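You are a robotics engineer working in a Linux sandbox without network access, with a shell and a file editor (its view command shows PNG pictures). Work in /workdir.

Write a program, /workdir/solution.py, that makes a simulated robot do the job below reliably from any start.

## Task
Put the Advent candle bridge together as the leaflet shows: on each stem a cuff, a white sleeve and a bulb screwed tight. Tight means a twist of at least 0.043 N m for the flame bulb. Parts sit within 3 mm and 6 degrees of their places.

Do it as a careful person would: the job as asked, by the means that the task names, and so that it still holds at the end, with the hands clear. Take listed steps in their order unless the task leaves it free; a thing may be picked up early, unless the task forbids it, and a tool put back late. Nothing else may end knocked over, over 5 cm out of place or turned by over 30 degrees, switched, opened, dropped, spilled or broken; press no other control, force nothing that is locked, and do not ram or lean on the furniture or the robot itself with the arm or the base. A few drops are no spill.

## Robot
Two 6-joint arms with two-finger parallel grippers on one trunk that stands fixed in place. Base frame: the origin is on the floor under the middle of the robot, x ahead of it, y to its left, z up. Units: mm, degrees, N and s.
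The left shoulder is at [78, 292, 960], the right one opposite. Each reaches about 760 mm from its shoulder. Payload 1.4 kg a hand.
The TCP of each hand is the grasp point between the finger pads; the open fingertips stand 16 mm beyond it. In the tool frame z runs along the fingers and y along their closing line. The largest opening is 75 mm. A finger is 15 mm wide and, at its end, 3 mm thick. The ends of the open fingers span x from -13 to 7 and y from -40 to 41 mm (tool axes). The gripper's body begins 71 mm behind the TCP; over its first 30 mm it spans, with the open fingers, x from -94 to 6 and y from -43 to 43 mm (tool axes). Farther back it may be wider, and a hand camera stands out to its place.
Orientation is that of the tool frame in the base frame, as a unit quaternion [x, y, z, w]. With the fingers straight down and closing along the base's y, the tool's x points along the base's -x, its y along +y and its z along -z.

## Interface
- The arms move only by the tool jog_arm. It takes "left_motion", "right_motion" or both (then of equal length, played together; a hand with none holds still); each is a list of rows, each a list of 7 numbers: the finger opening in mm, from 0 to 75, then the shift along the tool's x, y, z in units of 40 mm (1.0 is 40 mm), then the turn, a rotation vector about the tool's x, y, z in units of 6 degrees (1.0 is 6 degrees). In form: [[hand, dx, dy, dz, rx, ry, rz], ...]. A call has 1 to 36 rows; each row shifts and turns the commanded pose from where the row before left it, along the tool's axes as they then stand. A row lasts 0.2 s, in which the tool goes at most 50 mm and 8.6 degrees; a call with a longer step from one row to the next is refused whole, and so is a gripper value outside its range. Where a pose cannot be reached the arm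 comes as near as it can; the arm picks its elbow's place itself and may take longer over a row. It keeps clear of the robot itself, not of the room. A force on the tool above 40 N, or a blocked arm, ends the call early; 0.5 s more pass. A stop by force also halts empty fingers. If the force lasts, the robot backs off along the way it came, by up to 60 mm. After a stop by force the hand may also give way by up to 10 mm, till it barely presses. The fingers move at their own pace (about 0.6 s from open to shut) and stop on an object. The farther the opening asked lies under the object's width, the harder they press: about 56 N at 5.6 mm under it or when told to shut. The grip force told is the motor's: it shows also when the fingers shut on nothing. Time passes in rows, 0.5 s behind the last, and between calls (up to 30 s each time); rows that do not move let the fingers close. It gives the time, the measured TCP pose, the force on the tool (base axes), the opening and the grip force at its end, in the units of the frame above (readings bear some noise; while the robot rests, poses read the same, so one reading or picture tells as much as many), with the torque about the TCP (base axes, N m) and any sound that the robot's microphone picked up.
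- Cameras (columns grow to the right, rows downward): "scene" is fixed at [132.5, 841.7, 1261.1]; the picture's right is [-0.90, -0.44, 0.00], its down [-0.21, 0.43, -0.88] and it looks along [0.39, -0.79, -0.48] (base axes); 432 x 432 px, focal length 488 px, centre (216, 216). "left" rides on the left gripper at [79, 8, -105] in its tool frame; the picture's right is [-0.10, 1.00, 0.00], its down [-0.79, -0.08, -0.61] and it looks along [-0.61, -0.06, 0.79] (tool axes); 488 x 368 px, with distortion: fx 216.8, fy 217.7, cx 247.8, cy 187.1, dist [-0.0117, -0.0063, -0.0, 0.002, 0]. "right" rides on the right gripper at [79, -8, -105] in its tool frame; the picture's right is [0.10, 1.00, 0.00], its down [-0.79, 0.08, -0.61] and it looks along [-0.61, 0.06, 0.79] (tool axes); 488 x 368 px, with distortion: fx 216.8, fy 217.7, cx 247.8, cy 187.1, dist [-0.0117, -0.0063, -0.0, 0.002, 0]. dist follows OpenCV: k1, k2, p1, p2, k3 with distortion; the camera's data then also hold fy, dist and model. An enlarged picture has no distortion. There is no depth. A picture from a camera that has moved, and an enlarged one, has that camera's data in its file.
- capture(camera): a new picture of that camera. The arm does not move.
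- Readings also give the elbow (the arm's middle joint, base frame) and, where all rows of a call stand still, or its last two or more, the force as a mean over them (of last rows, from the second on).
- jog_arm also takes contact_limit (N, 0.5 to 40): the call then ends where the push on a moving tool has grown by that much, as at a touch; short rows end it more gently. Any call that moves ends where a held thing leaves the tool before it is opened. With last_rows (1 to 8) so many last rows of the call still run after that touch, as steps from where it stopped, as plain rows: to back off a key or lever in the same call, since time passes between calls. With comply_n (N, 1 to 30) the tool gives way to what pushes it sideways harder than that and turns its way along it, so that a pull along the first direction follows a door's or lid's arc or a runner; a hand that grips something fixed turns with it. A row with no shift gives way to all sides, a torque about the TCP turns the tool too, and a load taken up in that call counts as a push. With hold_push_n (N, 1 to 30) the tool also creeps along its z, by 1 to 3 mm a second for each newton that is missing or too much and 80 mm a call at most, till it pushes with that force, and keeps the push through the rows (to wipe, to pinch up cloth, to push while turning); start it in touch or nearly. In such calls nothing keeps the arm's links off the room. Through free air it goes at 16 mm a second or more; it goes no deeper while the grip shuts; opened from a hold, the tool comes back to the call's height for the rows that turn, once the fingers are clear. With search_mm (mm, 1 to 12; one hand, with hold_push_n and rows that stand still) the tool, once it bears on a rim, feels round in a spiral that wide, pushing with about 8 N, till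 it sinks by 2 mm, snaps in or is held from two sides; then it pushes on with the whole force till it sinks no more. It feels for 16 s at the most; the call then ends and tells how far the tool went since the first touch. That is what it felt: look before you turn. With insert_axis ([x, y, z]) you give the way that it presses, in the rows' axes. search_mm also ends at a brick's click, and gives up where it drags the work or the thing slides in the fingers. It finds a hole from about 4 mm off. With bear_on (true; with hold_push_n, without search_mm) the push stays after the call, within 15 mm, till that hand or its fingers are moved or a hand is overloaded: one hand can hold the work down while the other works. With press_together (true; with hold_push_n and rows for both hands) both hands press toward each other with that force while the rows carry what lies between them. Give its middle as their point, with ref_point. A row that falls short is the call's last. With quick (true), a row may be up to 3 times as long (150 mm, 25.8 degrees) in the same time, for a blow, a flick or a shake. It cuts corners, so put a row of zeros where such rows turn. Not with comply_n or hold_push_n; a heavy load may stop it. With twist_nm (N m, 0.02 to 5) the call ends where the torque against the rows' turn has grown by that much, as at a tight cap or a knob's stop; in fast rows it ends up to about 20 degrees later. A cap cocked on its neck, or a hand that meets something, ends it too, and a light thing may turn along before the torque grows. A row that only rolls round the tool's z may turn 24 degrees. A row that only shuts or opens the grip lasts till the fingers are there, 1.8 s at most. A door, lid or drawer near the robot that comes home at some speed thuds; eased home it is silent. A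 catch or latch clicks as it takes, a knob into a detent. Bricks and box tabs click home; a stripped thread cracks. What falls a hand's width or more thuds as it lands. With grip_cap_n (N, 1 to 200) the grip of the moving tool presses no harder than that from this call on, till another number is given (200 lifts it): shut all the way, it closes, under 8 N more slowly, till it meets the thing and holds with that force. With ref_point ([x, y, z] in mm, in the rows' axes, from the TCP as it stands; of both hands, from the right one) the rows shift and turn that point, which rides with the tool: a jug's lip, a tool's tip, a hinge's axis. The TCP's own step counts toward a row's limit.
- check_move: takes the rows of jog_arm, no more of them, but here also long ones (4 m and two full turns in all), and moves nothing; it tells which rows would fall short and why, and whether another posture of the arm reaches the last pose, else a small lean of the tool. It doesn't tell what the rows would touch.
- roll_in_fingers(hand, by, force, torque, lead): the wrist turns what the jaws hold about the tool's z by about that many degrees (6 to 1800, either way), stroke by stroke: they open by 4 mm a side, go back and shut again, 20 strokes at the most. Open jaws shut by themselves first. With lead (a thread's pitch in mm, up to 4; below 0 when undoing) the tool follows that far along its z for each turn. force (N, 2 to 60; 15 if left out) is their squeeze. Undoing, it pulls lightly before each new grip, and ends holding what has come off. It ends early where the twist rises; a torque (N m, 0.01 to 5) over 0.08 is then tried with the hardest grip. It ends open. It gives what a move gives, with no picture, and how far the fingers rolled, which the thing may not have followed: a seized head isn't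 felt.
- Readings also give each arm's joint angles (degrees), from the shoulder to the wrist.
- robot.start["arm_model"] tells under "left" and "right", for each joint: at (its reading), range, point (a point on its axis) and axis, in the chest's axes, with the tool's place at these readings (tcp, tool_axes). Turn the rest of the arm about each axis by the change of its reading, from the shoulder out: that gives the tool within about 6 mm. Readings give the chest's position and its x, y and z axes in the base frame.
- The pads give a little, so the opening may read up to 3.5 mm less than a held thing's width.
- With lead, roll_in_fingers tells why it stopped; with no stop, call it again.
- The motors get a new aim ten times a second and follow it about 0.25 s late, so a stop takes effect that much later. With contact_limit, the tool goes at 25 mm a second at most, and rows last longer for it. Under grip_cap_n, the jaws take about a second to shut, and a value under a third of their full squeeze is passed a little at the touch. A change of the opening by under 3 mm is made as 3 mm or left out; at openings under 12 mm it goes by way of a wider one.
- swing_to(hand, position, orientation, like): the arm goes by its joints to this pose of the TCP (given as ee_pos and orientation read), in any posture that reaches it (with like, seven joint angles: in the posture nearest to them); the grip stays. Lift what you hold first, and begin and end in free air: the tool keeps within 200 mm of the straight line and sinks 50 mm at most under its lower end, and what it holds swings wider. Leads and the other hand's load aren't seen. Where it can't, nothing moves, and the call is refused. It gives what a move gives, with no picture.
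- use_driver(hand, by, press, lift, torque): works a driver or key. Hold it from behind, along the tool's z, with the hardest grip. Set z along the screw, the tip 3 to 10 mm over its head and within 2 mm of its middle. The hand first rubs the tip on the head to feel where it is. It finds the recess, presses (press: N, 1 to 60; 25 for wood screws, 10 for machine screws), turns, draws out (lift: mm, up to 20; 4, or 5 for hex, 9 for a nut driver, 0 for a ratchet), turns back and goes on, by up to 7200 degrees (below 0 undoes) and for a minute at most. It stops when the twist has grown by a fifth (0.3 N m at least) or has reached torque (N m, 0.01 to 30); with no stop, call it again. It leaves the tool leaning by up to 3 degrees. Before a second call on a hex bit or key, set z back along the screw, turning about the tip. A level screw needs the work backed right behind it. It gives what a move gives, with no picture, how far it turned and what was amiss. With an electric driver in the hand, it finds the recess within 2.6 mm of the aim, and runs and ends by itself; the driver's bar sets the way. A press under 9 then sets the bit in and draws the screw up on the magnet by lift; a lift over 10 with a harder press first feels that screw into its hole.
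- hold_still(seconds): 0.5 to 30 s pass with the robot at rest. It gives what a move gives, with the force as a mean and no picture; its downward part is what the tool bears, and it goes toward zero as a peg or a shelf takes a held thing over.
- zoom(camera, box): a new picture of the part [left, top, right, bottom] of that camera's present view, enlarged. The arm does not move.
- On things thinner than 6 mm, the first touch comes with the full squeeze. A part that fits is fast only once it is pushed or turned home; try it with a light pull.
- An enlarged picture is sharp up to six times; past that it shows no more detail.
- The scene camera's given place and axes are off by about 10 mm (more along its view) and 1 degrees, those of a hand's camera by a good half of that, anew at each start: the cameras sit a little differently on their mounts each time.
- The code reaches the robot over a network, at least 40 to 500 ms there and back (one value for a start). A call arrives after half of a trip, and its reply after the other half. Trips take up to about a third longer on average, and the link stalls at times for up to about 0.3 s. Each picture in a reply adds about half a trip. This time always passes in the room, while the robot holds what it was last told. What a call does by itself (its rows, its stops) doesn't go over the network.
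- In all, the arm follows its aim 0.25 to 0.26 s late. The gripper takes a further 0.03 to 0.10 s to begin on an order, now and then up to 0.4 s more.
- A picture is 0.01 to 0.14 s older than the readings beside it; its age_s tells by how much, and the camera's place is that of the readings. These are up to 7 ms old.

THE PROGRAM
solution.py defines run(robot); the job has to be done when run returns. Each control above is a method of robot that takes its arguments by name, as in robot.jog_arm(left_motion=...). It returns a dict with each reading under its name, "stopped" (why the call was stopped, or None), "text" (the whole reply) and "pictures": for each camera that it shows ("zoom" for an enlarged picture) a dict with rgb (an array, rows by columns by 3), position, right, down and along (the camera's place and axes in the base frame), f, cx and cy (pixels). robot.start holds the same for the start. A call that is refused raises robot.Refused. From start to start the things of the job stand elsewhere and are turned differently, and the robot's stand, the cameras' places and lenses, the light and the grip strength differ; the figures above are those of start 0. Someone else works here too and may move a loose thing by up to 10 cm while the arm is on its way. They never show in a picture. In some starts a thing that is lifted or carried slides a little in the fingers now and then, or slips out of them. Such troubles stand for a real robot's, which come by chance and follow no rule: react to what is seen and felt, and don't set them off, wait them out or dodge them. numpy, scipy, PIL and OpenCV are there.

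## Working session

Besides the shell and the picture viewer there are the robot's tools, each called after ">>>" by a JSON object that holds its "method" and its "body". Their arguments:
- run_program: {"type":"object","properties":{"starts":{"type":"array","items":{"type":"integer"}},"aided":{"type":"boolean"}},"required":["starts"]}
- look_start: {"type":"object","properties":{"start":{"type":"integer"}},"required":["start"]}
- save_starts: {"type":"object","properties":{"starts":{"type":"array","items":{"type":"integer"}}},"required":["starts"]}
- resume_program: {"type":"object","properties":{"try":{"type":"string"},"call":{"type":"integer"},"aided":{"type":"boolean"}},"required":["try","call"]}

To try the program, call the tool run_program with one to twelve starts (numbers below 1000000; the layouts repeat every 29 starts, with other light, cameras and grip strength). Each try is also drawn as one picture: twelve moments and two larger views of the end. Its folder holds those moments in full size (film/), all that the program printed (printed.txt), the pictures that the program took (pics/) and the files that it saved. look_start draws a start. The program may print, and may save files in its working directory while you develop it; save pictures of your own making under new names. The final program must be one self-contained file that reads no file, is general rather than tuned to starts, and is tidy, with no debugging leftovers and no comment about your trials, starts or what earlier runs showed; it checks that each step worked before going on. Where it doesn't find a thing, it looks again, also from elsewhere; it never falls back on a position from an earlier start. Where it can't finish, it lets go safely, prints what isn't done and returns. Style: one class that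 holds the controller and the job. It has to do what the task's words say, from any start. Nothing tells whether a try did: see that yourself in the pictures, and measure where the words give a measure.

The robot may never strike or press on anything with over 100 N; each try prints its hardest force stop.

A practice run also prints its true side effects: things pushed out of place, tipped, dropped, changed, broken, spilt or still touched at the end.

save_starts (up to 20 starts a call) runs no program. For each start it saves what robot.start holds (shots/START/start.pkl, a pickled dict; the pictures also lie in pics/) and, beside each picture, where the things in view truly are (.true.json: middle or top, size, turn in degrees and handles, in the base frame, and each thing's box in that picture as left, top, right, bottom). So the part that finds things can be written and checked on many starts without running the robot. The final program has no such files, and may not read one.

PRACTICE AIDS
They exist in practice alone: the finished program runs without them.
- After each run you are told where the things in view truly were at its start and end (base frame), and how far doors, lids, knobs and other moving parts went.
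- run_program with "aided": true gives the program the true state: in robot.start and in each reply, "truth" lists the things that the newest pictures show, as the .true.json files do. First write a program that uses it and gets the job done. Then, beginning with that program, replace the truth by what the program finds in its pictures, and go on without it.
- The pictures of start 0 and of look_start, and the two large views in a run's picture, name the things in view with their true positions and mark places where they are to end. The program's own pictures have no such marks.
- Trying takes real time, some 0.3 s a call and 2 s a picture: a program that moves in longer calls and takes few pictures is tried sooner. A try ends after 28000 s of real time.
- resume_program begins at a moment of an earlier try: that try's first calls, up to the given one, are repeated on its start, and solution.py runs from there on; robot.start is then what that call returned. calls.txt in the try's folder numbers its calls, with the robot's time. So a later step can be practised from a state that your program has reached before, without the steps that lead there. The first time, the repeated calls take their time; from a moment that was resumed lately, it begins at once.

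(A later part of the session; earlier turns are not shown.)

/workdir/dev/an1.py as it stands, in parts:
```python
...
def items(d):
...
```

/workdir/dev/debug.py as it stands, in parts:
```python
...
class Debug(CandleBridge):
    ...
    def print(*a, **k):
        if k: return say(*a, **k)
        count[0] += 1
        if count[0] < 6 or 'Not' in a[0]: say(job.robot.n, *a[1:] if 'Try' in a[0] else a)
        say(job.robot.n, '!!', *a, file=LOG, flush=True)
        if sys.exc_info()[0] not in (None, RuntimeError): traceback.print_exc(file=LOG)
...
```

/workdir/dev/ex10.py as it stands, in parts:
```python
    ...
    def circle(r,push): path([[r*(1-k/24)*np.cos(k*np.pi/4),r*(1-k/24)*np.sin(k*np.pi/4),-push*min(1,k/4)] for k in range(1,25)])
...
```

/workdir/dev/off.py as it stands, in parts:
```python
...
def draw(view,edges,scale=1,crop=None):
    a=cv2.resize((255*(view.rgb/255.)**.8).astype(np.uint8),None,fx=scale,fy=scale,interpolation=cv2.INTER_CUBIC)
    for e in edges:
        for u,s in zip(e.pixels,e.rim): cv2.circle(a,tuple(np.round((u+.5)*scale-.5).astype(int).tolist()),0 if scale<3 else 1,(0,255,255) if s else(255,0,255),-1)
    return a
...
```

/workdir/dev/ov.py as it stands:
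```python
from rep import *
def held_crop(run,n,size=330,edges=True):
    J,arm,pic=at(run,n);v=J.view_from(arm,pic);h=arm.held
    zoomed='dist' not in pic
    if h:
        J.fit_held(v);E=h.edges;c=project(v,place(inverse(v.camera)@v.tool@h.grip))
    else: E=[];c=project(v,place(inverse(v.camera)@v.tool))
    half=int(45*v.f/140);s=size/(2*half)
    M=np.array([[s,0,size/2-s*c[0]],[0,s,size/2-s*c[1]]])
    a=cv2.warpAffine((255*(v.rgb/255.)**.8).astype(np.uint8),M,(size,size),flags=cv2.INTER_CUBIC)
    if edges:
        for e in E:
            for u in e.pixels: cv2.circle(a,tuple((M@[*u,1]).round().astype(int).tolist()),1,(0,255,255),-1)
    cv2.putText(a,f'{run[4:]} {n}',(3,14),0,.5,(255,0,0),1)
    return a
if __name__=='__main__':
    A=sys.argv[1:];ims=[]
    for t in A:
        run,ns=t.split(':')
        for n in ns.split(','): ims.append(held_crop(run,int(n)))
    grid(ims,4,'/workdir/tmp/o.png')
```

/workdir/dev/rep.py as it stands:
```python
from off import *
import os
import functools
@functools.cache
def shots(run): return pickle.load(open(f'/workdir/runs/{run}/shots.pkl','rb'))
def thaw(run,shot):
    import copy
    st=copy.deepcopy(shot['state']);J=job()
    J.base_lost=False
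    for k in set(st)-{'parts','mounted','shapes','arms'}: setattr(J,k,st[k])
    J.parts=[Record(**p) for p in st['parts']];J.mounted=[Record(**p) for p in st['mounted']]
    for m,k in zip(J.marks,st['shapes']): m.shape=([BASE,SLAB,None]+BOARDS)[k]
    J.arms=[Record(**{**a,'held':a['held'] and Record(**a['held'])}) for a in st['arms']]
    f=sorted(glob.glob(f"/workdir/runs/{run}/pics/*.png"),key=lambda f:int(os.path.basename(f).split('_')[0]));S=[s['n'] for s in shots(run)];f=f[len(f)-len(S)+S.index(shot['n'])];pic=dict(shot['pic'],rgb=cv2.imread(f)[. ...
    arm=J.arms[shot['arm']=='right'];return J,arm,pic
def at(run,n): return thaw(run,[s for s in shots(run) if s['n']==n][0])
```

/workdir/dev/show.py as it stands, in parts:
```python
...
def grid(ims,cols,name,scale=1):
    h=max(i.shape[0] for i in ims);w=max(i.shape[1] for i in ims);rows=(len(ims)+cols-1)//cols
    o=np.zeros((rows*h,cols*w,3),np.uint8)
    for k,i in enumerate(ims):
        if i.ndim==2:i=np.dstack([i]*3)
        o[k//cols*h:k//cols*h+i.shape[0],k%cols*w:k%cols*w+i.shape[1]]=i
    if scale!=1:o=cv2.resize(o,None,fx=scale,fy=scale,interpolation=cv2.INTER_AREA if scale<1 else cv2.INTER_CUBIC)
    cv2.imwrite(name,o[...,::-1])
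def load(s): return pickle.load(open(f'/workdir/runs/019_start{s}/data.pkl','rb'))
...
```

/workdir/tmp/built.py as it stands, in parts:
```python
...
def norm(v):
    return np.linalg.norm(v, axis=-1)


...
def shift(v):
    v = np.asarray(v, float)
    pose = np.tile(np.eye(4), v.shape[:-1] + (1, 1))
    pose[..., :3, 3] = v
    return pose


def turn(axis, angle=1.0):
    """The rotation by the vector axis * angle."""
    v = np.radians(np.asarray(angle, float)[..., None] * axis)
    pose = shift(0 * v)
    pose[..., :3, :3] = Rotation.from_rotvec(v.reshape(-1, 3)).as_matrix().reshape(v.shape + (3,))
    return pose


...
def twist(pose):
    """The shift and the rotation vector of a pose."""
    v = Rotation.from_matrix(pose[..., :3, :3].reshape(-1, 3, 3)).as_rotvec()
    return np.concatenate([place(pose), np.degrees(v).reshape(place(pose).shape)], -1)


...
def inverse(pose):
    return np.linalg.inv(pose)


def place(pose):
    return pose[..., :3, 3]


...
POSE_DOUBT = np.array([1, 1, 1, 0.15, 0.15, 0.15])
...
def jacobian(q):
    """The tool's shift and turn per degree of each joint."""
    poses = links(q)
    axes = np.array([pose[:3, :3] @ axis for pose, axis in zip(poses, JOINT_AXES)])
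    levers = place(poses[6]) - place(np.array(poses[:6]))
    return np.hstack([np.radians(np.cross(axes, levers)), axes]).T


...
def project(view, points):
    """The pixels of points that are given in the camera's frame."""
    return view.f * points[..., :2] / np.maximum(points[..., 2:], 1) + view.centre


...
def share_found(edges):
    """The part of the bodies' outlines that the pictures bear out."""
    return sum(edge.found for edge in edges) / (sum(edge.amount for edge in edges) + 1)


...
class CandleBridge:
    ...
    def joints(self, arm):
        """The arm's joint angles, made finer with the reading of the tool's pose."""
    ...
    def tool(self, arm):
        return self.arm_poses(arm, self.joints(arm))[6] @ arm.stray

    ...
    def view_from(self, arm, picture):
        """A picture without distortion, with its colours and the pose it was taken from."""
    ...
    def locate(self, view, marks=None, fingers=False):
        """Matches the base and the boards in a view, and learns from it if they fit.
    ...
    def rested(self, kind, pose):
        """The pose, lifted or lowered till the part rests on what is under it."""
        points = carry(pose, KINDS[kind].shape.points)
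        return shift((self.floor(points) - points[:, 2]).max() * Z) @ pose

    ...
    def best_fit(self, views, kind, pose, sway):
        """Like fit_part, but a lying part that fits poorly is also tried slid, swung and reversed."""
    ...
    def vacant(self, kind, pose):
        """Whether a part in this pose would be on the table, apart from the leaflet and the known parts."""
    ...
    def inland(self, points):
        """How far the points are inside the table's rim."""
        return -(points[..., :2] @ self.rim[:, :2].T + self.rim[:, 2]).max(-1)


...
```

View /workdir/tmp/o.png

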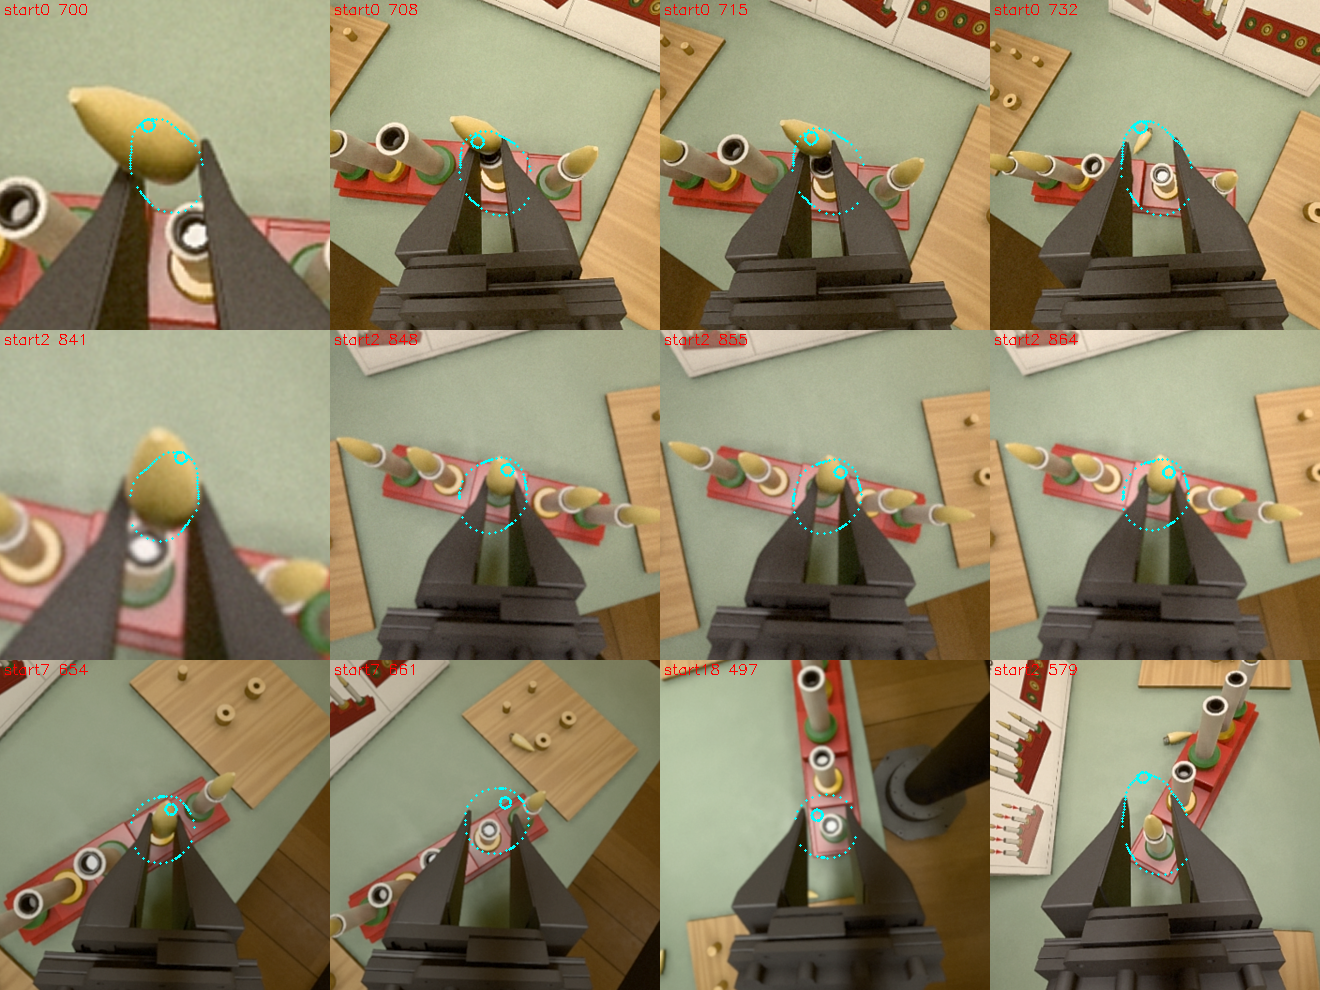

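```bash
cd /workdir/dev && ls ../runs/025_start0/pics | tail -4; sed -i 's|f=sorted(glob.glob(f"/workdir/runs/{run}/pics/\*.png"),|f=sorted([p for p in glob.glob(f"/workdir/runs/{run}/pics/*.png") if "scene" not in p],|' rep.py && export OMP_NUM_THREADS=1 && python ov.py 025_start0:700,708,715,732 025_start2:841,848,855,864 025_start7:654,661 025_start18:497 025_start2:579
```

```text
947_left.json
947_left.png
951_left.json
951_left.png
```

View /workdir/tmp/o.png

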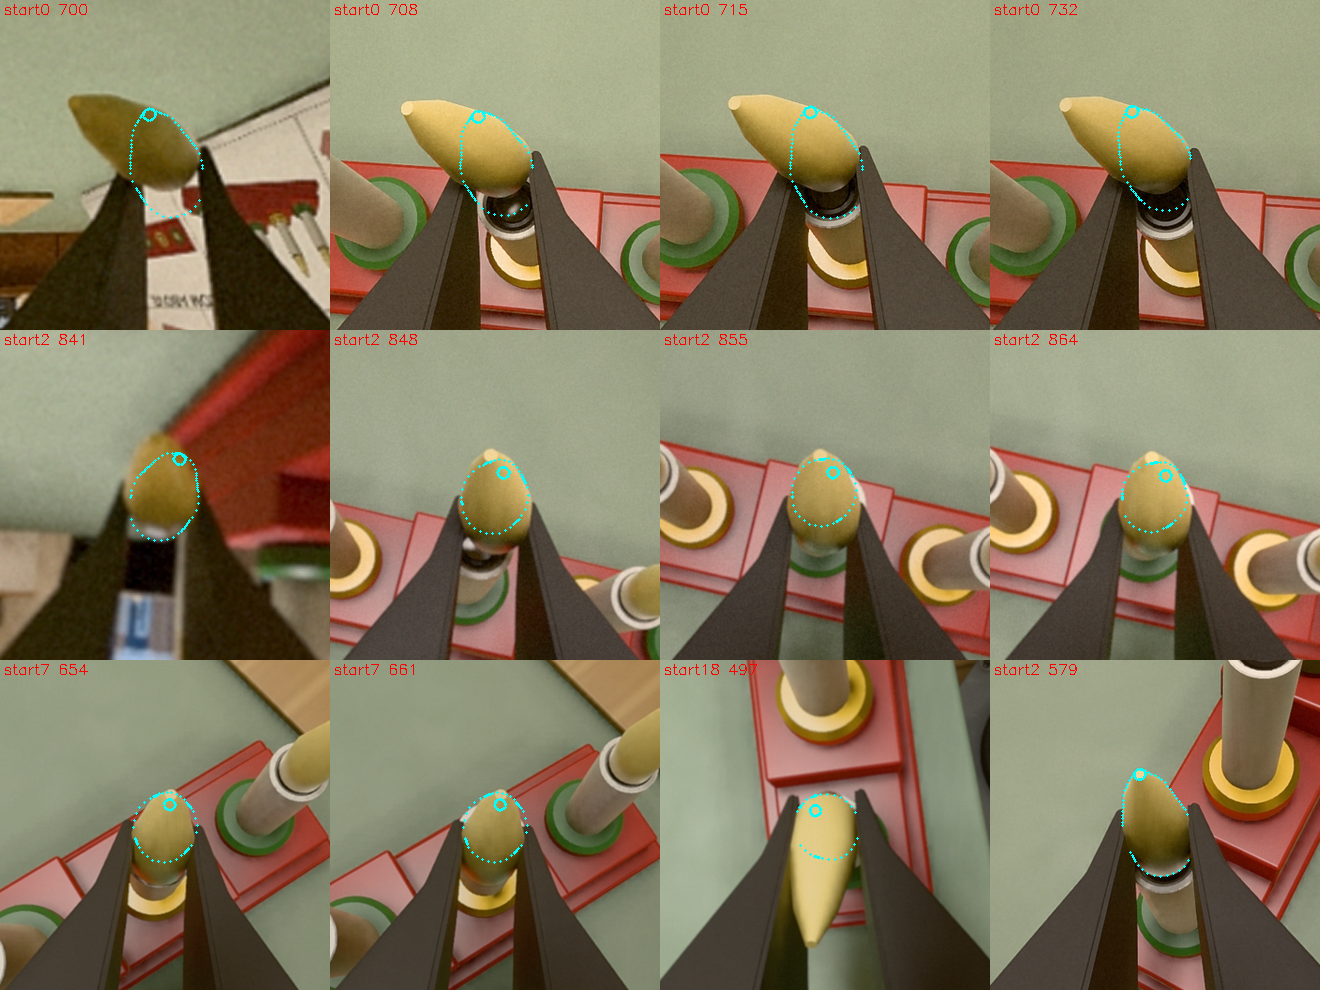

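```bash
cd /workdir && awk '$1>=464 && $1<=490' runs/025_start18/log.txt | cut -c1-190; echo; awk '$1>=627 && $1<=654' runs/025_start7/log.txt | cut -c1-170; echo;  awk '$1>=200 && $1<=290' runs/025_start7/log.txt | grep -v look| cut -c1-150 | tail -32
```

```text
464     look 1 0.81 527 stray [1.  0.2 0.7] base [374.8  30.6  88.1]
464   SEEN bulb 0 h 19.1 merit 1.42 true [ 1.3 -0.1 17. ] t0
464   TWISTS [0.05, 0.02, 0.01, 0.01, 0.03, 0.01, 0.02, 0.1, 0.06] True
464   choose 4 2.0 left bulb [679.  289.  748.9] slope 87 head -176 az 3 lean 40 open 28 
470     look 1 0.86 49 stray [-0.7 -0.6 -0.2] base [374.8  30.6  88.1]
471   choose 4 2.0 left bulb [678.8 286.3 749. ] slope 89 head -176 az 3 lean 40 open 28 
477     held 0.82 [ 6.  -0.9  5.8] lean -48.7 side -0.4 taken [ 5.6 -0.6  6. ] -49.7 o 15.7
477     look 1 0.98 49 stray [-0.1  1.9  0.5] base [374.8  30.6  88.1]
477 MOUNT bulb 4 left az 84.0 lean -48 cost 0.5
481     held 0.58 [4.5 0.5 5.4] lean -48.9 side -0.5 taken [ 5.6 -0.6  6. ] -49.7 o 15.7
481     look 1 0.78 446 stray [1.2 0.9 0.1] base [375.1  31.   88.1]
483     held 0.64 [ 5.7 -0.1  6.1] lean -50.9 side -0.3 taken [ 5.6 -0.6  6. ] -49.7 o 15.7
483     look 1 0.76 425 stray [ 0.7  0.6 -0.2] base [374.9  31.   88.1]
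484     held 0.9 [ 6.8 -0.8  4.8] lean -49.1 side -2.0 taken [ 5.6 -0.6  6. ] -49.7 o 15.7
486 !! Trying again: stopped in row 14 (left hand): the force on the tool passed its limit at 40 N (the readings are from after the stop); the commanded pose is now the measured one
486 RECOVER
487   missing [0, 0, 0, 0] False
487 MOUNT bulb 4 left az 84.0 lean -49 cost 0.5
490     held 0.43 [ 6.8 -0.8  4.8] lean -49.1 side -2.0 taken [ 5.6 -0.6  6. ] -49.7 o 15.7
490     look 1 0.72 428 stray [-0.1  1.1 -0.6] base [375.5  30.7  87.4]

627     look 1 0.82 480 stray [-0.5  0.3 -0.7] base [ 437.1 -195.9   72. ]
627   SEEN bulb 4 h 17.3 merit 1.72 true [ 1.7 -0.6 17. ] t0
627   TWISTS [0.03, 0.05, 0.05, 0.07, 0.06, 0.03, 0.03, 0.14, 0.17] True
627   choose 1 1.8 right bulb [ 524.2 -492.8  756.2] slope 95 head 126 az -53 lean 40 open 28 
631     look 1 0.78 166 stray [ 0.   0.7 -0. ] base [ 437.  -195.9   72. ]
632   choose 1 1.9 right bulb [ 523.2 -492.2  756.4] slope 96 head 125 az -54 lean 40 open 28 
638     held 0.95 [ 6.2 -0.1  7.7] lean -57.0 side -0.2 taken [ 5.1 -0.1  6.8] -57.1 o 15.8
638     look 1 0.8 169 stray [0.  0.1 0.5] base [ 437.  -195.9   72. ]
638 MOUNT bulb 1 right az 126.0 lean -57 cost 0.6
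642     held 0.55 [ 9.4  0.1 11. ] lean -44.2 side -0.0 taken [ 9.4  0.1 11. ] -44.2 o 15.8
642     look 1 0.86 490 stray [0.2 1.2 0.4] base [ 436.8 -195.4   72.1]
646     held 0.65 [ 8.8 -0.2 10.7] lean -45.3 side -0.1 taken [ 9.4  0.1 11. ] -44.2 o 15.8
646     look 1 0.82 654 stray [-0.7  0.2 -0.5] base [ 437.1 -195.5   72. ]
647     held 0.62 [ 9.8 -0.9 10.6] lean -44.8 side -0.6 taken [ 9.4  0.1 11. ] -44.2 o 15.8
653     held 0.48 [ 8.7 -0.1 10.7] lean -44.2 side -0.4 taken [ 9.4  0.1 11. ] -44.2 o 15.8
653     look 1 0.8 631 stray [ 0.1  0.2 -1. ] base [ 437.2 -195.5   72. ]
654     held 0.46 [ 8.6  0.1 10.5] lean -44.0 side -1.5 taken [ 9.4  0.1 11. ] -44.2 o 15.8
654   INSERT bulb lean -43 False tool [ 2.4 -2.8  0.2] miss [ 1.2 -3.2  3.3] across 4.0 along -2.6 true [-0.9  1.3 26. ] t10 Fz 3.9

206     held 0.87 [-0.1 -0.2  8.3] lean 46.4 side 0.5 taken [-0.1 -1.1  7.3] 46.5 o 37.9
212   INSERT gold lean 46 True tool [ -2.   -1.2 -41.5]  true [ -0.1   0.7 -33. ] t1 Fz 0.7
216   SEEN gold 3 h -77.7 merit 1.69 true [ -0.1   0.7 -78. ] t0
216 BASE 1.6 None
216   choose 0 1.0 right white [ 465.7 -411.1  783.1] slope 0 head -13 az -19 lean 19 open 35 
222   choose 0 1.0 right white [ 466.6 -410.6  783.6] slope 0 head 120 az -20 lean 19 open 35 
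230     held 0.64 [ 4.8  0.2 20.9] lean 6.0 side -0.3 taken [ 4.8  0.2 20.9] 6.0 o 21.4
230 MOUNT white 0 right az 18.0 lean 5 cost 0.7
233     held 0.64 [ 4.8 -0.5 21.3] lean 7.0 side -0.6 taken [ 4.8  0.2 20.9] 6.0 o 21.4
235     held 0.74 [ 3.4 -0.1 24.2] lean 9.0 side -1.2 taken [ 3.4 -0.1 24.2] 9.0 o 21.4
236     held 0.47 [ 3.8 -0.5 24. ] lean 7.9 side -1.0 taken [ 3.4 -0.1 24.2] 9.0 o 21.4
240   INSERT white lean 7 False tool [ 0.2  0.3 -5.2]  true [ 1.3  0.6 36. ] t12 Fz 9.9
242     held 0.72 [ 2.8 -0.3 24.3] lean 9.4 side -1.1 taken [ 3.4 -0.1 24.2] 9.0 o 21.4
243     held 0.56 [ 3.2  0.3 23.7] lean 7.7 side -0.4 taken [ 3.4 -0.1 24.2] 9.0 o 21.4
251   INSERT white lean 7 False tool [  2.3   2.1 -14.9]  true [ 5.3  2.6 28. ] t11 Fz 15.5
254     held 0.73 [ 3.1 -0.4 24.3] lean 9.5 side -1.4 taken [ 3.4 -0.1 24.2] 9.0 o 21.4
255     held 0.51 [ 3.6 -0.  23.9] lean 7.2 side -0.5 taken [ 3.4 -0.1 24.2] 9.0 o 21.4
259   INSERT white lean 7 False tool [ 1.4  1.4 -6.4]  true [ 0.3  0.6 36. ] t12 Fz 7.4
261     held 0.67 [ 3.   0.3 23.8] lean 8.9 side -1.5 taken [ 3.4 -0.1 24.2] 9.0 o 21.4
262     held 0.51 [ 3.5  0.3 23.3] lean 7.8 side -1.1 taken [ 3.4 -0.1 24.2] 9.0 o 21.4
266   INSERT white lean 7 False tool [ 0.5  1.4 -5.6]  true [ 1.3  2.6 36. ] t11 Fz 7.6
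269     held 0.63 [ 2.9  0.1 24.1] lean 8.9 side -0.2 taken [ 3.4 -0.1 24.2] 9.0 o 21.4
270     held 0.52 [ 2.8 -0.5 23.8] lean 7.0 side -0.1 taken [ 3.4 -0.1 24.2] 9.0 o 21.4
275   INSERT white lean 6 False tool [  1.4  -1.5 -15.7]  true [ 6.3  2.6 28. ] t13 Fz 15.8
277     held 0.71 [ 3.   0.  23.6] lean 10.5 side -1.3 taken [ 3.4 -0.1 24.2] 9.0 o 21.3
278     held 0.54 [ 3.2  0.  23. ] lean 9.3 side -0.4 taken [ 3.4 -0.1 24.2] 9.0 o 21.3
282   INSERT white lean 9 False tool [ 0.4 -1.1 -5.5]  true [-3.7 -2.4 36. ] t11 Fz 9.7
282 !! Trying again: the sleeve does not go onto its stem
282 RECOVER
283   missing [0, 0, 0, 0] False
283 SET DOWN
286     held 0.62 [ 3.1  0.  23.5] lean 9.5 side -0.6 taken [ 3.4 -0.1 24.2] 9.0 o 21.3
```

```bash
cd /workdir && grep -h -E 'INSERT (green|gold|white)' runs/025_start*/log.txt | awk '{print $3,$6}' | sort | uniq -c; grep -E 'INSERT (green|gold|white).*False' runs/025_start*/log.txt | sed 's/runs.025_//; s/.log.txt//' | cut -c1-140; grep -c PRESS runs/025_start*/log.txt | tr '\n' ' '; grep -h -E 'TIGHT ROUTE|SOUND' runs/025_start*/log.txt | cut -c1-120 | head -30;  grep -c 'SET DOWN' runs/025_start*/log.txt | sed 's/runs.025_//; s/.log.txt//'| tr '\n' ' '
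```

```text
      1 gold False
     24 gold True
      5 green False
     36 green True
     12 white False
     60 white True
start0:105   INSERT green lean 49 False tool [4.3 4.4 0.2]  true [2.4 6.2 7. ] t2 Fz 2.9
start0:114   INSERT green lean 49 False tool [ 3.2  2.7 -1. ]  true [6.4 2.2 7. ] t1 Fz 2.0
start0:268   INSERT gold lean -20 False tool [-0.5  1.8 -1.5]  true [-1.2  2.9  7. ] t1 Fz 4.3
start13:166   INSERT green lean 40 False tool [ 0.3 -2.1 -1.2]  true [2. 0. 6.] t0 Fz 4.0
start13:178   INSERT green lean 41 False tool [-0.1 -0.4 -3.3]  true [ 1. -1.  4.] t6 Fz 7.6
start18:358   INSERT white lean 46 False tool [ -0.5  -0.2 -30.1]  true [ 0. -1.  5.] t2 Fz 7.2
start18:366   INSERT white lean 47 False tool [ 6.6 -6.8  0.2]  true [  8. -10.  35.] t1 Fz 3.7
start26:380   INSERT white lean -59 False tool [ 0.1 -0.6 -1.1]  true [ 1. -1. 33.] t180 Fz 1.7
start3:300   INSERT white lean 20 False tool [ 2.  -2.8 -1.1]  true [ 1.2 -3.7 35. ] t2 Fz 8.1
start7:240   INSERT white lean 7 False tool [ 0.2  0.3 -5.2]  true [ 1.3  0.6 36. ] t12 Fz 9.9
start7:251   INSERT white lean 7 False tool [  2.3   2.1 -14.9]  true [ 5.3  2.6 28. ] t11 Fz 15.5
start7:259   INSERT white lean 7 False tool [ 1.4  1.4 -6.4]  true [ 0.3  0.6 36. ] t12 Fz 7.4
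start7:266   INSERT white lean 7 False tool [ 0.5  1.4 -5.6]  true [ 1.3  2.6 36. ] t11 Fz 7.6
start7:275   INSERT white lean 6 False tool [  1.4  -1.5 -15.7]  true [ 6.3  2.6 28. ] t13 Fz 15.8
start7:282   INSERT white lean 9 False tool [ 0.4 -1.1 -5.5]  true [-3.7 -2.4 36. ] t11 Fz 9.7
start7:444   INSERT white lean 48 False tool [ 3.5 -6.3  0.7]  true [ 7. -7. 35.] t0 Fz 0.0
start7:452   INSERT white lean 49 False tool [ 0.8 -5.6  0.1]  true [ 4. -8. 34.] t2 Fz 0.4
start9:157   INSERT green lean -20 False tool [ 1.8 -1.9 -0.4]  true [ 1. -4.  7.] t1 Fz 6.4
runs/025_start0/log.txt:1 runs/025_start1/log.txt:5 runs/025_start10/log.txt:1 runs/025_start13/log.txt:1 runs/025_start18/log.txt:0 runs/025_start2/log.txt:2 runs/025_start26/log.txt:1 runs/025_start3/log.txt:1 runs/025_start5/log.txt:0 runs/025_start6/log.txt:1 runs/025_start7/log.txt:1 runs/025_start9/log.txt:0 406 SOUND heard: thud
499 SOUND heard: thud
712 SOUND heard: thud
663 SOUND heard: thud
883 SOUND heard: thud
884 SOUND heard: thud
1181 SOUND heard: thud
399 SOUND heard: thud
start0:0 start1:4 start10:1 start13:0 start18:1 start2:18 start26:2 start3:1 start5:2 start6:1 start7:2 start9:0 
```

```bash
cd /workdir/dev && export OMP_NUM_THREADS=1 && cat > t5.py <<'E'
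from rep import *
for n in (484,490,497):
    J,arm,pic=at('025_start18',n);r=J.reply
    print(n,J.joints(arm),r['left_force'],r['left_ft_torque'],r['left_ee_pos'],r['left_elbow'],np.linalg.svd(jacobian(J.joints(arm))*np.r_[1,1,1,2,2,2][:,None])[1])
print(r['truth'][:2])
E
python t5.py; sed -n 483,491p ../runs/025_start18/calls.txt; cd ..; grep -h -A3 MOVED runs/025_start*/log.txt | cut -c1-140 | head -30; awk '$1>=997 && $1<=1030' runs/025_start6/log.txt | cut -c1-150
```

```text
484 [  2.31  29.79 110.54  48.12 -48.71  79.1 ] [-0.3, 0.2, 0.9] [0.08, 0.04, -0.06] [389.2, 159.7, 890.4] [211.1, 306.0, 1189.0] [8.74 6.65 3.89 2.55 1.61 0.69]
490 [  2.55  24.27 108.94  53.85 -49.4   78.2 ] [0.1, -0.3, 0.5] [-0.01, 0.05, -0.06] [387.4, 160.2, 929.4] [188.0, 305.9, 1200.9] [8.43 6.71 3.84 2.61 1.59 0.69]
497 [ -0.38  28.41 111.79  43.38 -40.9   84.04] [-0.4, -0.4, 1.5] [0.05, 0.05, -0.03] [392.3, 155.8, 871.9] [205.9, 299.1, 1191.9] [9.23 6.84 3.92 2.49 1.57 0.75]
[{'name': 'stepped candle base', 'centre': [385.0, 28.0, 817.0], 'size': [324.0, 80.0, 155.0], 'yaw': 87.0, 'tilt': 0, 'foot_top_z': [740.0, 895.0]}, {'name': 'candle cuff', 'centre': [392.0, 151.0, 777.0], 'size': [40.0, 40.0, 14.0], 'yaw': -170.0, 'tilt': 0, 'foot_top_z': [770.0, 784.0]}]
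483 995.0 s capture
484 995.7 s zoom
485 996.7 s jog_arm
486 1000.1 s jog_arm
487 1001.6 s jog_arm
488 1002.8 s jog_arm
489 1003.7 s swing_to
490 1004.0 s capture
491 1005.8 s jog_arm
896     look 0 0.64 217 stray [-0. -0.  0.] base [ 441.8   50.5 -100.6] MOVED [60]
896 !! Trying again: the base is not where it was
896 RECOVER
903     look 0 0.0 0 stray [0. 0. 0.] base [ 441.8   50.5 -100.6]
997     look 1 0.83 600 stray [-1.3 -0.5  0.4] base [460.8  38.5 -90.4]
997   SEEN bulb 1 h 17.0 merit 1.78 true [-1.  0. 17.] t0
997   TWISTS [0.23, 0.24, 0.26, 0.24, 0.31, 0.28, 0.23, 0.25, 0.21, 0.23, 0.2, 0.21, 0.3] True
997   choose 3 2.1 right bulb [ 608.8 -202.4  748.4] slope 94 head -97 az -97 lean -35 open 28 
1003     look 1 0.59 159 stray [-0.7  0.4  0.1] base [460.1  38.3 -90.5]
1004   choose 3 3.9 right bulb [ 618.5 -201.9  748.4] slope 92 head -96 az 63 lean 45 open 34 
1007     look 1 0.92 283 stray [0.8 1.  0.9] base [460.5  38.4 -90.4]
1008   choose 3 2.7 right bulb [ 606.7 -203.4  748.1] slope 95 head -96 az -96 lean -35 open 28 
1011     look 1 0.63 154 stray [-0.5 -0.4  0.2] base [460.2  38.3 -90.5]
1012   choose 3 3.9 right bulb [ 618.8 -201.7  748.4] slope 93 head -96 az 63 lean 45 open 34 
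1015     look 1 0.9 281 stray [0.6 0.9 0.9] base [460.4  38.3 -90.4]
1016   choose 3 2.1 right bulb [ 606.5 -204.2  748.6] slope 93 head -97 az -97 lean -35 open 28 
1019     look 1 0.6 152 stray [-0.6 -0.2  0.5] base [460.1  38.2 -90.4]
1020 !! Trying again: the bulb could not be lined up
1020 RECOVER
1022   missing [0, 0, 0, 0] False
1022   choose 3 3.9 right bulb [ 618.1 -201.4  748.4] slope 93 head -96 az 63 lean 45 open 34 
1025     look 1 0.91 286 stray [0.5 1.1 0.9] base [460.5  38.2 -90.4]
1026   choose 3 4.3 right bulb [ 606.8 -203.   747.9] slope 93 head -96 az 63 lean 45 open 34 
```

```bash
cd /workdir; for s in 0 2 10; do grep SURVEY runs/025_start$s/log.txt | grep -o "('bulb.*" ; done; grep -E "choose . .*bulb|choose . inf|missing" runs/025_start10/log.txt | head -24 | cut -c1-130; echo; grep -E "choose . .*bulb|choose . inf|missing" runs/025_start0/log.txt | cut -c1-130 | tail -12;  grep -E "choose . .*bulb|choose . inf|missing" runs/025_start2/log.txt | cut -c1-130 | head -20
```

```text
('bulb', [570, 234, 748], 2.37), ('bulb', [294, 310, 748], 2.31), ('bulb', [400, -278, 757], 2.22), ('bulb', [501, 475, 748], 2.14)]
('bulb', [562, 292, 748], 2.34), ('bulb', [353, -330, 750], 2.2), ('bulb', [569, 446, 756], 2.16), ('bulb', [376, 460, 756], 2.04), ('bulb', [402, -182, 756], 1.95)]
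('bulb', [549, 295, 756], 2.27), ('bulb', [422, 387, 756], 2.23), ('bulb', [570, -346, 756], 2.16), ('bulb', [467, -310, 756], 2.13), ('bulb', [602, 422, 756], 1.91)]
341   missing [0, 0, 0, 0] False
376   choose 0 1.7 left bulb [421.6 387.7 756.3] slope 94 head -32 az -32 lean -15 open 28 
382   choose 0 2.6 left bulb [424.  386.6 756.6] slope 103 head -31 az -31 lean -19 open 28 
456   missing [0, 0, 0, 1] False
456   choose 0 3.6 right bulb [ 465.8 -310.5  756.4] slope 93 head 121 az -58 lean 49 open 28 
462   choose 0 5.0 right bulb [ 468.3 -310.6  756.2] slope 96 head 120 az -39 lean 50 open 34 
534   choose 4 3.9 left bulb [548.1 296.3 756.2] slope 94 head -69 az -69 lean -4 open 28 
541   choose 4 3.5 left bulb [548.3 296.3 756.4] slope 94 head -69 az -69 lean -4 open 28 
616   choose 1 7.4 right bulb [ 570.4 -344.   756.4] slope 96 head 63 az -116 lean 9 open 28 
623   choose 1 8.5 right bulb [ 573.3 -347.8  756.2] slope 96 head 62 az -97 lean 15 open 34 
699   choose 3 14.2 left bulb [602.5 422.7 756.3] slope 94 head 36 az -3 lean 45 open 44 
705   choose 3 14.3 left bulb [601.3 422.8 756.5] slope 94 head 36 az -3 lean 45 open 44 
722   choose 3 1.5 left bulb [422.  326.3 756.2] slope 98 head -60 az -60 lean -19 open 28 
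726   choose 3 1.8 left bulb [427.6 322.2 756.3] slope 97 head -60 az -60 lean -19 open 28 
849   missing [0, 0, 0, 1] False
920   choose 2 inf
968   missing [0, 0, 0, 1] False
968   choose 2 inf
1009   missing [0, 0, 0, 1] False
1009   choose 2 inf
1050   missing [0, 0, 0, 1] False
1050   choose 2 inf
1091   missing [0, 0, 0, 1] False
1091   choose 2 inf

593   choose 1 2.2 right bulb [ 586.7 -150.9  748.5] slope 95 head -149 az 30 lean 40 open 28 
685   choose 3 4.0 left bulb [569.7 234.2 748.2] slope 96 head 178 az -1 lean 34 open 24 
689   choose 3 11.1 left bulb [568.5 236.1 748.2] slope 96 head 178 az -56 lean 45 open 60 
693   choose 3 8.1 left bulb [568.6 240.5 748.9] slope 94 head 176 az -58 lean 45 open 60 
747   missing [0, 0, 0, 0] False
747   choose 3 9.1 left bulb [491.1  41.  748.3] slope 93 head 172 az -47 lean 9 open 44 
754   choose 3 9.4 left bulb [488.6  40.7 748.8] slope 94 head 171 az -48 lean 9 open 44 
840   choose 2 2.6 left bulb [500.5 475.1 748.4] slope 90 head -4 az 15 lean 15 open 0 PUSH [ 2.1 29.9  0. ]
846   choose 2 inf
851   missing [0, 0, 0, 0] False
851   choose 2 2.4 left bulb [499.  488.1 748.4] slope 91 head -35 az -35 lean -4 open 28 
855   choose 2 2.4 left bulb [497.9 490.9 748.8] slope 90 head -34 az -34 lean -4 open 28 
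254   missing [0, 0, 0, 0] False
262   missing [0, 0, 0, 0] False
414   choose 0 1.2 right bulb [ 352.5 -330.1  749.8] slope 90 head 70 az 70 lean -14 open 28 
418   choose 0 1.4 right bulb [ 353.  -328.8  750. ] slope 84 head 68 az 68 lean -15 open 28 
461   missing [0, 0, 0, 0] False
461   choose 0 1.5 left bulb [375.8 460.3 756.3] slope 95 head 64 az 64 lean -15 open 28 
467   choose 0 1.6 left bulb [375.8 460.1 756.5] slope 94 head 64 az 64 lean -15 open 28 
555   choose 4 1.7 left bulb [562.2 291.7 748.4] slope 94 head 143 az -36 lean 40 open 28 
561   choose 4 1.8 left bulb [561.6 292.2 748.5] slope 93 head 143 az -36 lean 40 open 28 
635   choose 1 4.9 left bulb [568.1 446.4 756.4] slope 90 head -123 az -103 lean -19 open 34 
639   choose 1 4.8 left bulb [568.5 446.8 756.5] slope 93 head -122 az -102 lean -19 open 34 
736   choose 3 4.4 right bulb [ 401.6 -177.6  756.1] slope 98 head 90 az -269 lean 0 open 24 
743   choose 3 2.8 right bulb [ 399.8 -179.5  756.4] slope 94 head 86 az 86 lean 0 open 28 
823   choose 2 inf
828   missing [0, 0, 0, 0] False
828   choose 2 10.6 right bulb [501.8  11.1 748.3] slope 94 head -160 az 74 lean 45 open 60 
835   choose 2 11.3 right bulb [499.7   8.7 748.3] slope 95 head -160 az 74 lean 45 open 60 
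911   missing [0, 0, 0, 0] False
912   missing [0, 0, 0, 0] False
913   missing [0, 0, 0, 0] False
```

```bash
cd /workdir/dev && export OMP_NUM_THREADS=1 && cat > t5.py <<'E'
from rep import *
run='025_start10';ims=[]
for s in shots(run):
    if 921<s['n']<968:
        J,arm,pic=thaw(run,s);T=[t for t in J.reply['truth'] if 'bulb' in t['name'] and t['centre'][2]<800]
        if T:
            v=J.view_from(arm,pic);J.locate(v);p=np.array(T[0]['centre']);u=project(v,place(inverse(v.camera)@shift(p)))
            a=draw(v,[]);cv2.circle(a,tuple(u.astype(int).tolist()),25,(255,0,0),1);ims.append(a)
            f=J.best_fit([v],'bulb',J.rested('bulb',shift(p)@turn(Z,T[0]['yaw']+90)@turn(Y,94)),7)
            print(s['n'],T[0]['centre'],T[0]['yaw'],T[0]['tilt'],u,round(f.merit,2),place(f.pose),J.vacant('bulb',f.pose),J.inland(p))
run='025_start6'
for n in (1004,1008):
    J,arm,pic=at(run,n);v=J.view_from(arm,pic);P=min(J.parts,key=lambda p:norm(place(p.pose)-[610,-202,748]))
    f=J.best_fit([v],'bulb',P.pose,8);print(place(f.pose),f.merit,[t for t in J.reply['truth'] if 'bulb' in t['name'] and t['centre'][2]<800],J.joints(arm));ims.append(cv2.resize(draw(v,f.edges),(488,368)))
J,arm,pic=at(run,1003);v=J.view_from(arm,pic);J.locate(v);ims.append(draw(v,v.edges))
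grid(ims[-6:],3,'/workdir/tmp/o.png')
E
python t5.py
```

```text
925 [161.0, 22.0, 55.0] -173.0 88 [195.31 -44.88] 0.0 [161.    22.   748.34] False -161.0
928 [161.0, 22.0, 55.0] -173.0 88 [ 266.35 -113.61] 0.0 [161.    22.   748.34] False -161.0
934 [161.0, 22.0, 55.0] -173.0 88 [310.22 -30.44] 0.0 [161.    22.   748.34] False -161.0
939 [161.0, 22.0, 55.0] -173.0 88 [  36.65 -332.42] 0.0 [161.    22.   748.34] False -161.0
942 [161.0, 22.0, 55.0] -173.0 88 [323.5   -9.41] 0.0 [161.    22.   748.34] False -161.0
947 [161.0, 22.0, 55.0] -173.0 88 [ 236.35 -125.85] 0.0 [161.    22.   748.34] False -161.0
952 [161.0, 22.0, 55.0] -173.0 88 [135.32 -38.67] 0.0 [161.    22.   748.34] False -161.0
955 [161.0, 22.0, 55.0] -173.0 88 [204.57 213.03] 0.0 [161.    22.   748.34] False -161.0
959 [161.0, 22.0, 55.0] -173.0 88 [ 469.98 -305.2 ] 0.0 [161.    22.   748.34] False -161.0
962 [161.0, 22.0, 55.0] -173.0 88 [168.98 -17.63] 0.0 [161.    22.   748.34] False -161.0
965 [161.0, 22.0, 55.0] -173.0 88 [372.48 -35.16] 0.0 [161.    22.   748.34] False -161.0
[ 610.68 -201.65  748.54] 0.28721529191789197 [{'name': 'flame bulb', 'centre': [435.0, 220.0, 748.0], 'size': [17.0, 17.0, 53.0], 'yaw': -91.0, 'tilt': 92, 'foot_top_z': [736.0, 760.0]}, {'name': 'flame bulb', 'centre': [617.0, -195.0, 747.0], 'size': [17.0, 17.0, 53.0], 'yaw': -5.0, 'tilt': 96, 'foot_top_z': [734.0, 759.0]}] [ -1.9   75.14  33.82  64.5   36.1  -95.91]
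[ 619.72 -203.06  748.75] -0.09785138937839484 [{'name': 'flame bulb', 'centre': [435.0, 220.0, 748.0], 'size': [17.0, 17.0, 53.0], 'yaw': -91.0, 'tilt': 92, 'foot_top_z': [736.0, 760.0]}, {'name': 'flame bulb', 'centre': [617.0, -195.0, 747.0], 'size': [17.0, 17.0, 53.0], 'yaw': -5.0, 'tilt': 96, 'foot_top_z': [734.0, 759.0]}] [ 3.17 57.03 61.9  31.78 39.37 51.7 ]
```

View /workdir/tmp/o.png

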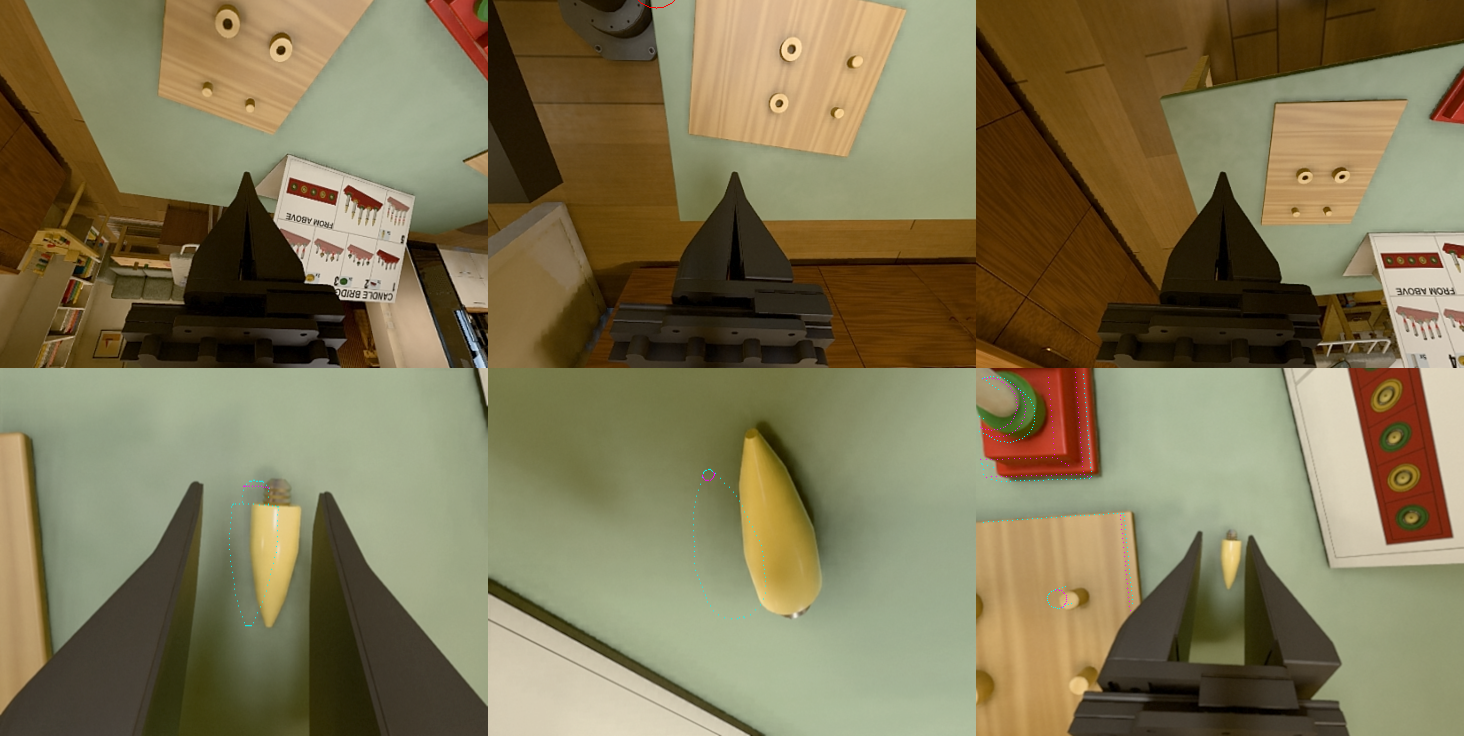

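```bash
cd /workdir/dev && export OMP_NUM_THREADS=1 && cat > t5.py <<'E'
from rep import *
np.set_printoptions(precision=1)
run=sys.argv[1];last=None;lastT={}
for s in shots(run):
    st=s['state'];T=st['reply'].get('truth',[]);m=st['mean']
    for t in T:
        if 'base' in t['name'] or 'board' in t['name']:
            k='base' if 'base' in t['name'] else ('L' if t['centre'][1]>0 else 'R');lastT[k]=np.r_[t['centre'][:2],t['yaw']]
    now=np.r_[m[60:],*lastT.values()]
    if last is None or len(now)!=len(last) or abs(now-last).max()>2.5:
        print(s['n'],m[60:63],m[63:66],m[66:69],{k:v.tolist() for k,v in lastT.items()});last=now
E
python t5.py 025_start6; python - <<'E'
import pickle
S=pickle.load(open('/workdir/runs/025_start6/shots.pkl','rb'))
print({t['name'] for s in S for t in s['state']['reply'].get('truth',[])})
E
```

```text
7 [0. 0. 0.] [0. 0. 0.] [0. 0. 0.] {'base': [482.0, 47.0, -84.0]}
62 [475.2  40.2 -84.3] [ 386.6 -264.     1.2] [417.2 355.   -0.7] {'base': [482.0, 47.0, -84.0]}
101 [474.9  40.8 -84.3] [ 386.7 -264.     1.2] [417.1 354.8  -0.7] {'base': [482.0, 47.0, -84.0], 'R': [397.0, -258.0, -88.0]}
164 [475.   40.4 -84.3] [ 386.7 -263.9    1.2] [417.  354.7  -0.7] {'base': [482.0, 47.0, -84.0], 'R': [397.0, -258.0, -88.0], 'L': [420.0, 360.0, -90.0]}
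637 [474.7  40.2 -85.2] [ 386.7 -264.     1.2] [417.  355.   -0.7] {'base': [479.0, 46.0, -85.0], 'R': [397.0, -258.0, -88.0], 'L': [420.0, 360.0, -90.0]}
716 [472.   39.  -86.3] [ 386.7 -264.     1.2] [417.  355.   -0.7] {'base': [478.0, 46.0, -86.0], 'R': [397.0, -258.0, -88.0], 'L': [420.0, 360.0, -90.0]}
757 [472.2  39.7 -86.2] [ 386.7 -264.     1.2] [417.  355.   -0.7] {'base': [471.0, 45.0, -88.0], 'R': [397.0, -258.0, -88.0], 'L': [420.0, 360.0, -90.0]}
780 [465.7  39.3 -88.8] [ 386.7 -264.     1.2] [417.  355.   -0.7] {'base': [467.0, 45.0, -90.0], 'R': [397.0, -258.0, -88.0], 'L': [420.0, 360.0, -90.0]}
843 [460.9  39.6 -90.5] [ 386.6 -264.     1.2] [417.  355.   -0.7] {'base': [467.0, 45.0, -90.0], 'R': [397.0, -258.0, -88.0], 'L': [420.0, 360.0, -90.0]}
1179 [461.5  38.3 -91.6] [ 386.7 -264.     1.2] [416.9 354.9  -0.7] {'base': [471.0, 45.0, -92.0], 'R': [397.0, -258.0, -88.0], 'L': [419.0, 360.0, -90.0]}
1249 [464.4  38.2 -92.5] [ 386.7 -264.     1.2] [416.9 354.8  -0.7] {'base': [471.0, 45.0, -92.0], 'R': [397.0, -258.0, -88.0], 'L': [419.0, 360.0, -90.0]}
{'candle cuff', 'first candle board', 'flame bulb', 'stepped candle base', 'second candle board', 'candle sleeve', 'leaflet'}
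```

```bash
cd /workdir/dev && export OMP_NUM_THREADS=1 && cat > t6.py <<'E'
from rep import *
import built
np.set_printoptions(precision=1)
base=built.POSE_DOUBT.copy()
for r in sys.argv[1:]:
    run='025_start'+r
    log=[l.split() for l in open(f'/workdir/runs/{run}/log.txt') if ' look ' in l]
    bad=[int(l[0]) for l in log if float(l[3])<0.7 and int(l[4])>15]
    print(run,len(log),len(bad))
    for n in bad[:14]:
        out=[]
        for k in (1,5):
            built.POSE_DOUBT[:]=base*k
            J,arm,pic=at(run,n);v=J.view_from(arm,pic);t0=v.tool;J.locate(v);out.append((round(share_found(v.edges),2),int(sum(e.amount for e in v.edges)),place(v.tool)-place(t0),twist(v.tool@inverse(t0))[3:]))
        if out[1][0]>out[0][0]+.08: print('  ',n,arm.name,J.joints(arm).round(),*out[0][:3],'|',*out[1])
E
(python t6.py 6 0 1 2 3 5 > ../tmp/a.txt & python t6.py 7 9 10 13 18 26 > ../tmp/b.txt; wait); cat ../tmp/a.txt ../tmp/b.txt
```

```text
025_start6 114 5
   1011 right [ -2.  77.  31.  67.  36. -94.] 0.61 154 [-0.3 -0.2 -0.7] | 0.76 167 [-9.9 -0.2 -8.4] [0.  1.7 0. ]
   1019 right [ -3.  75.  33.  66.  36. -95.] 0.59 153 [-0.1 -0.2 -0.9] | 0.78 170 [-9.2 -0.6 -7.8] [ 0.3  1.6 -0. ]
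025_start0 116 1
025_start1 132 1
   896 left [-57.  40.  96.  -4.  -2.  -2.] 0.64 216 [0. 0. 0.] | 0.78 218 [-13.1   2.    2.5] [ 0.4 -0.1 -0.2]
025_start2 118 8
   101 left [25. 49. 70. 47. 17. 63.] 0.65 128 [-1.   2.1 -0.7] | 0.89 125 [-1.8  6.3 -3.2] [-2.3 -0.4 -0.2]
   196 left [-47.  73.  35.  19.  11.  12.] 0.48 105 [0. 0. 0.] | 0.74 108 [-6.4 -0.8 -5.1] [-0.1  0.8 -0.8]
   211 left [-47.  73.  35.  19.  11.  12.] 0.52 109 [0. 0. 0.] | 0.78 111 [-6.  -0.5 -5.4] [-0.   0.6 -0.8]
   233 left [-46.  75.  29.  23.  11.  11.] 0.47 105 [ 0.1 -0.   1.5] | 0.8 109 [-4.4 -8.4 -3.6] [ 0.6  0.4 -0.7]
   438 right [ 51.  24. 130. -35. -47. -26.] 0.53 420 [ 0.1 -0.5  0.1] | 0.67 413 [ 6.3  0.2 -0. ] [ 0.5 -0.5 -1.3]
   444 right [ 51.  21. 128. -28. -46. -27.] 0.52 424 [-0.  0. -0.] | 0.73 415 [ 6.7  1.3 -0.7] [ 0.4 -0.4 -1.1]
   451 right [ 49.  23. 126. -25. -43. -29.] 0.55 443 [1.3 0.8 1.6] | 0.81 440 [4.8 2.4 0.6] [ 0.4 -0.5 -1.2]
025_start3 100 2
025_start5 103 7
   110 left [ -2.  61.  46.  56.  -6. -20.] 0.67 142 [-1.3  0.9 -0.9] | 0.76 141 [ 2.3 -6.5 -7.6] [ 0.6 -0.5 -0.2]
   191 left [-60.  61.  52.  36.  23.  32.] 0.68 192 [-1.9  0.3  0.2] | 0.86 193 [-4.5  2.9  2.3] [ 0.1 -0.2  0.3]
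   198 left [-60.  62.  51.  38.  24.  31.] 0.65 166 [ 2.3  0.3 -0.8] | 0.74 178 [-2.9 -0.1 -0.4] [ 0.2 -0.2  0.4]
   571 right [ 53.  16. 127. -14. -37. -19.] 0.53 512 [ 1.9 -1.   0.6] | 0.89 515 [-1.5  1.5  0.2] [-0.1 -0.1  0.2]
025_start7 297 4
   74 right [42. 36. 92. 36. 14. 49.] 0.69 255 [ 0.6 -0.3 -1.5] | 0.78 258 [ 1.  -1.4 -1.1] [0.  0.1 0.2]
   192 left [-15.  48.  73.  61.  31.  97.] 0.66 113 [ 0.2  2.6 -0.4] | 0.81 111 [-1.   6.  -2.3] [-1.7 -0.4 -0.4]
   752 left [-11.  63.  44.  61.  15.  45.] 0.69 84 [1.1 1.5 1. ] | 0.81 83 [ 1.4  3.  -0.5] [-0.2 -0.8 -0.2]
025_start9 106 2
025_start10 323 2
   77 left [15. 53. 65. 50. 26. 61.] 0.66 142 [-0.3  1.7 -1.1] | 0.8 142 [ 0.   5.4 -2.9] [-1.9  0.2  0.2]
   229 right [ 2. 35. 85. 42.  4.  8.] 0.68 184 [-2.3  1.3 -0.3] | 0.84 185 [-2.1  0.5  0.8] [ 0.9 -0.  -0.9]
025_start13 98 2
   701 left [-62.  61.  55.  59.  52. -97.] 0.61 603 [0.7 0.4 0.2] | 0.88 592 [ 1.1 -0.2 -0.4] [0.1 0.  0.1]
025_start18 120 5
   676 right [-25.  68.  45.  74.  27. -67.] 0.5 176 [0. 0. 0.] | 0.94 175 [-4.7  2.9 -1.8] [0.3 0.  0.3]
025_start26 114 5
   83 left [  2.  11. 129.  26.   5. -15.] 0.6 176 [-1.5  1.4 -0. ] | 0.86 175 [-1.3  5.6 -0.1] [ 0.3  0.1 -0.5]
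   132 left [ -4.  33. 105.  47. -17.  69.] 0.64 182 [-0.9  2.  -0.4] | 0.85 181 [-0.8  4.9 -1.2] [-0.  -0.1 -0.6]
   142 left [ -5.  33. 104.  46. -18.  69.] 0.69 190 [ 0.4 -0.4 -0.7] | 0.86 188 [ 0.3  2.3 -1.5] [-0.1 -0.  -0.7]
   485 left [  1.  55.  58.  65.   2. -15.] 0.66 185 [ 0.7  0.2 -1.6] | 0.82 183 [ 3.   1.4 -0.9] [ 0.1  0.2 -0.9]
```

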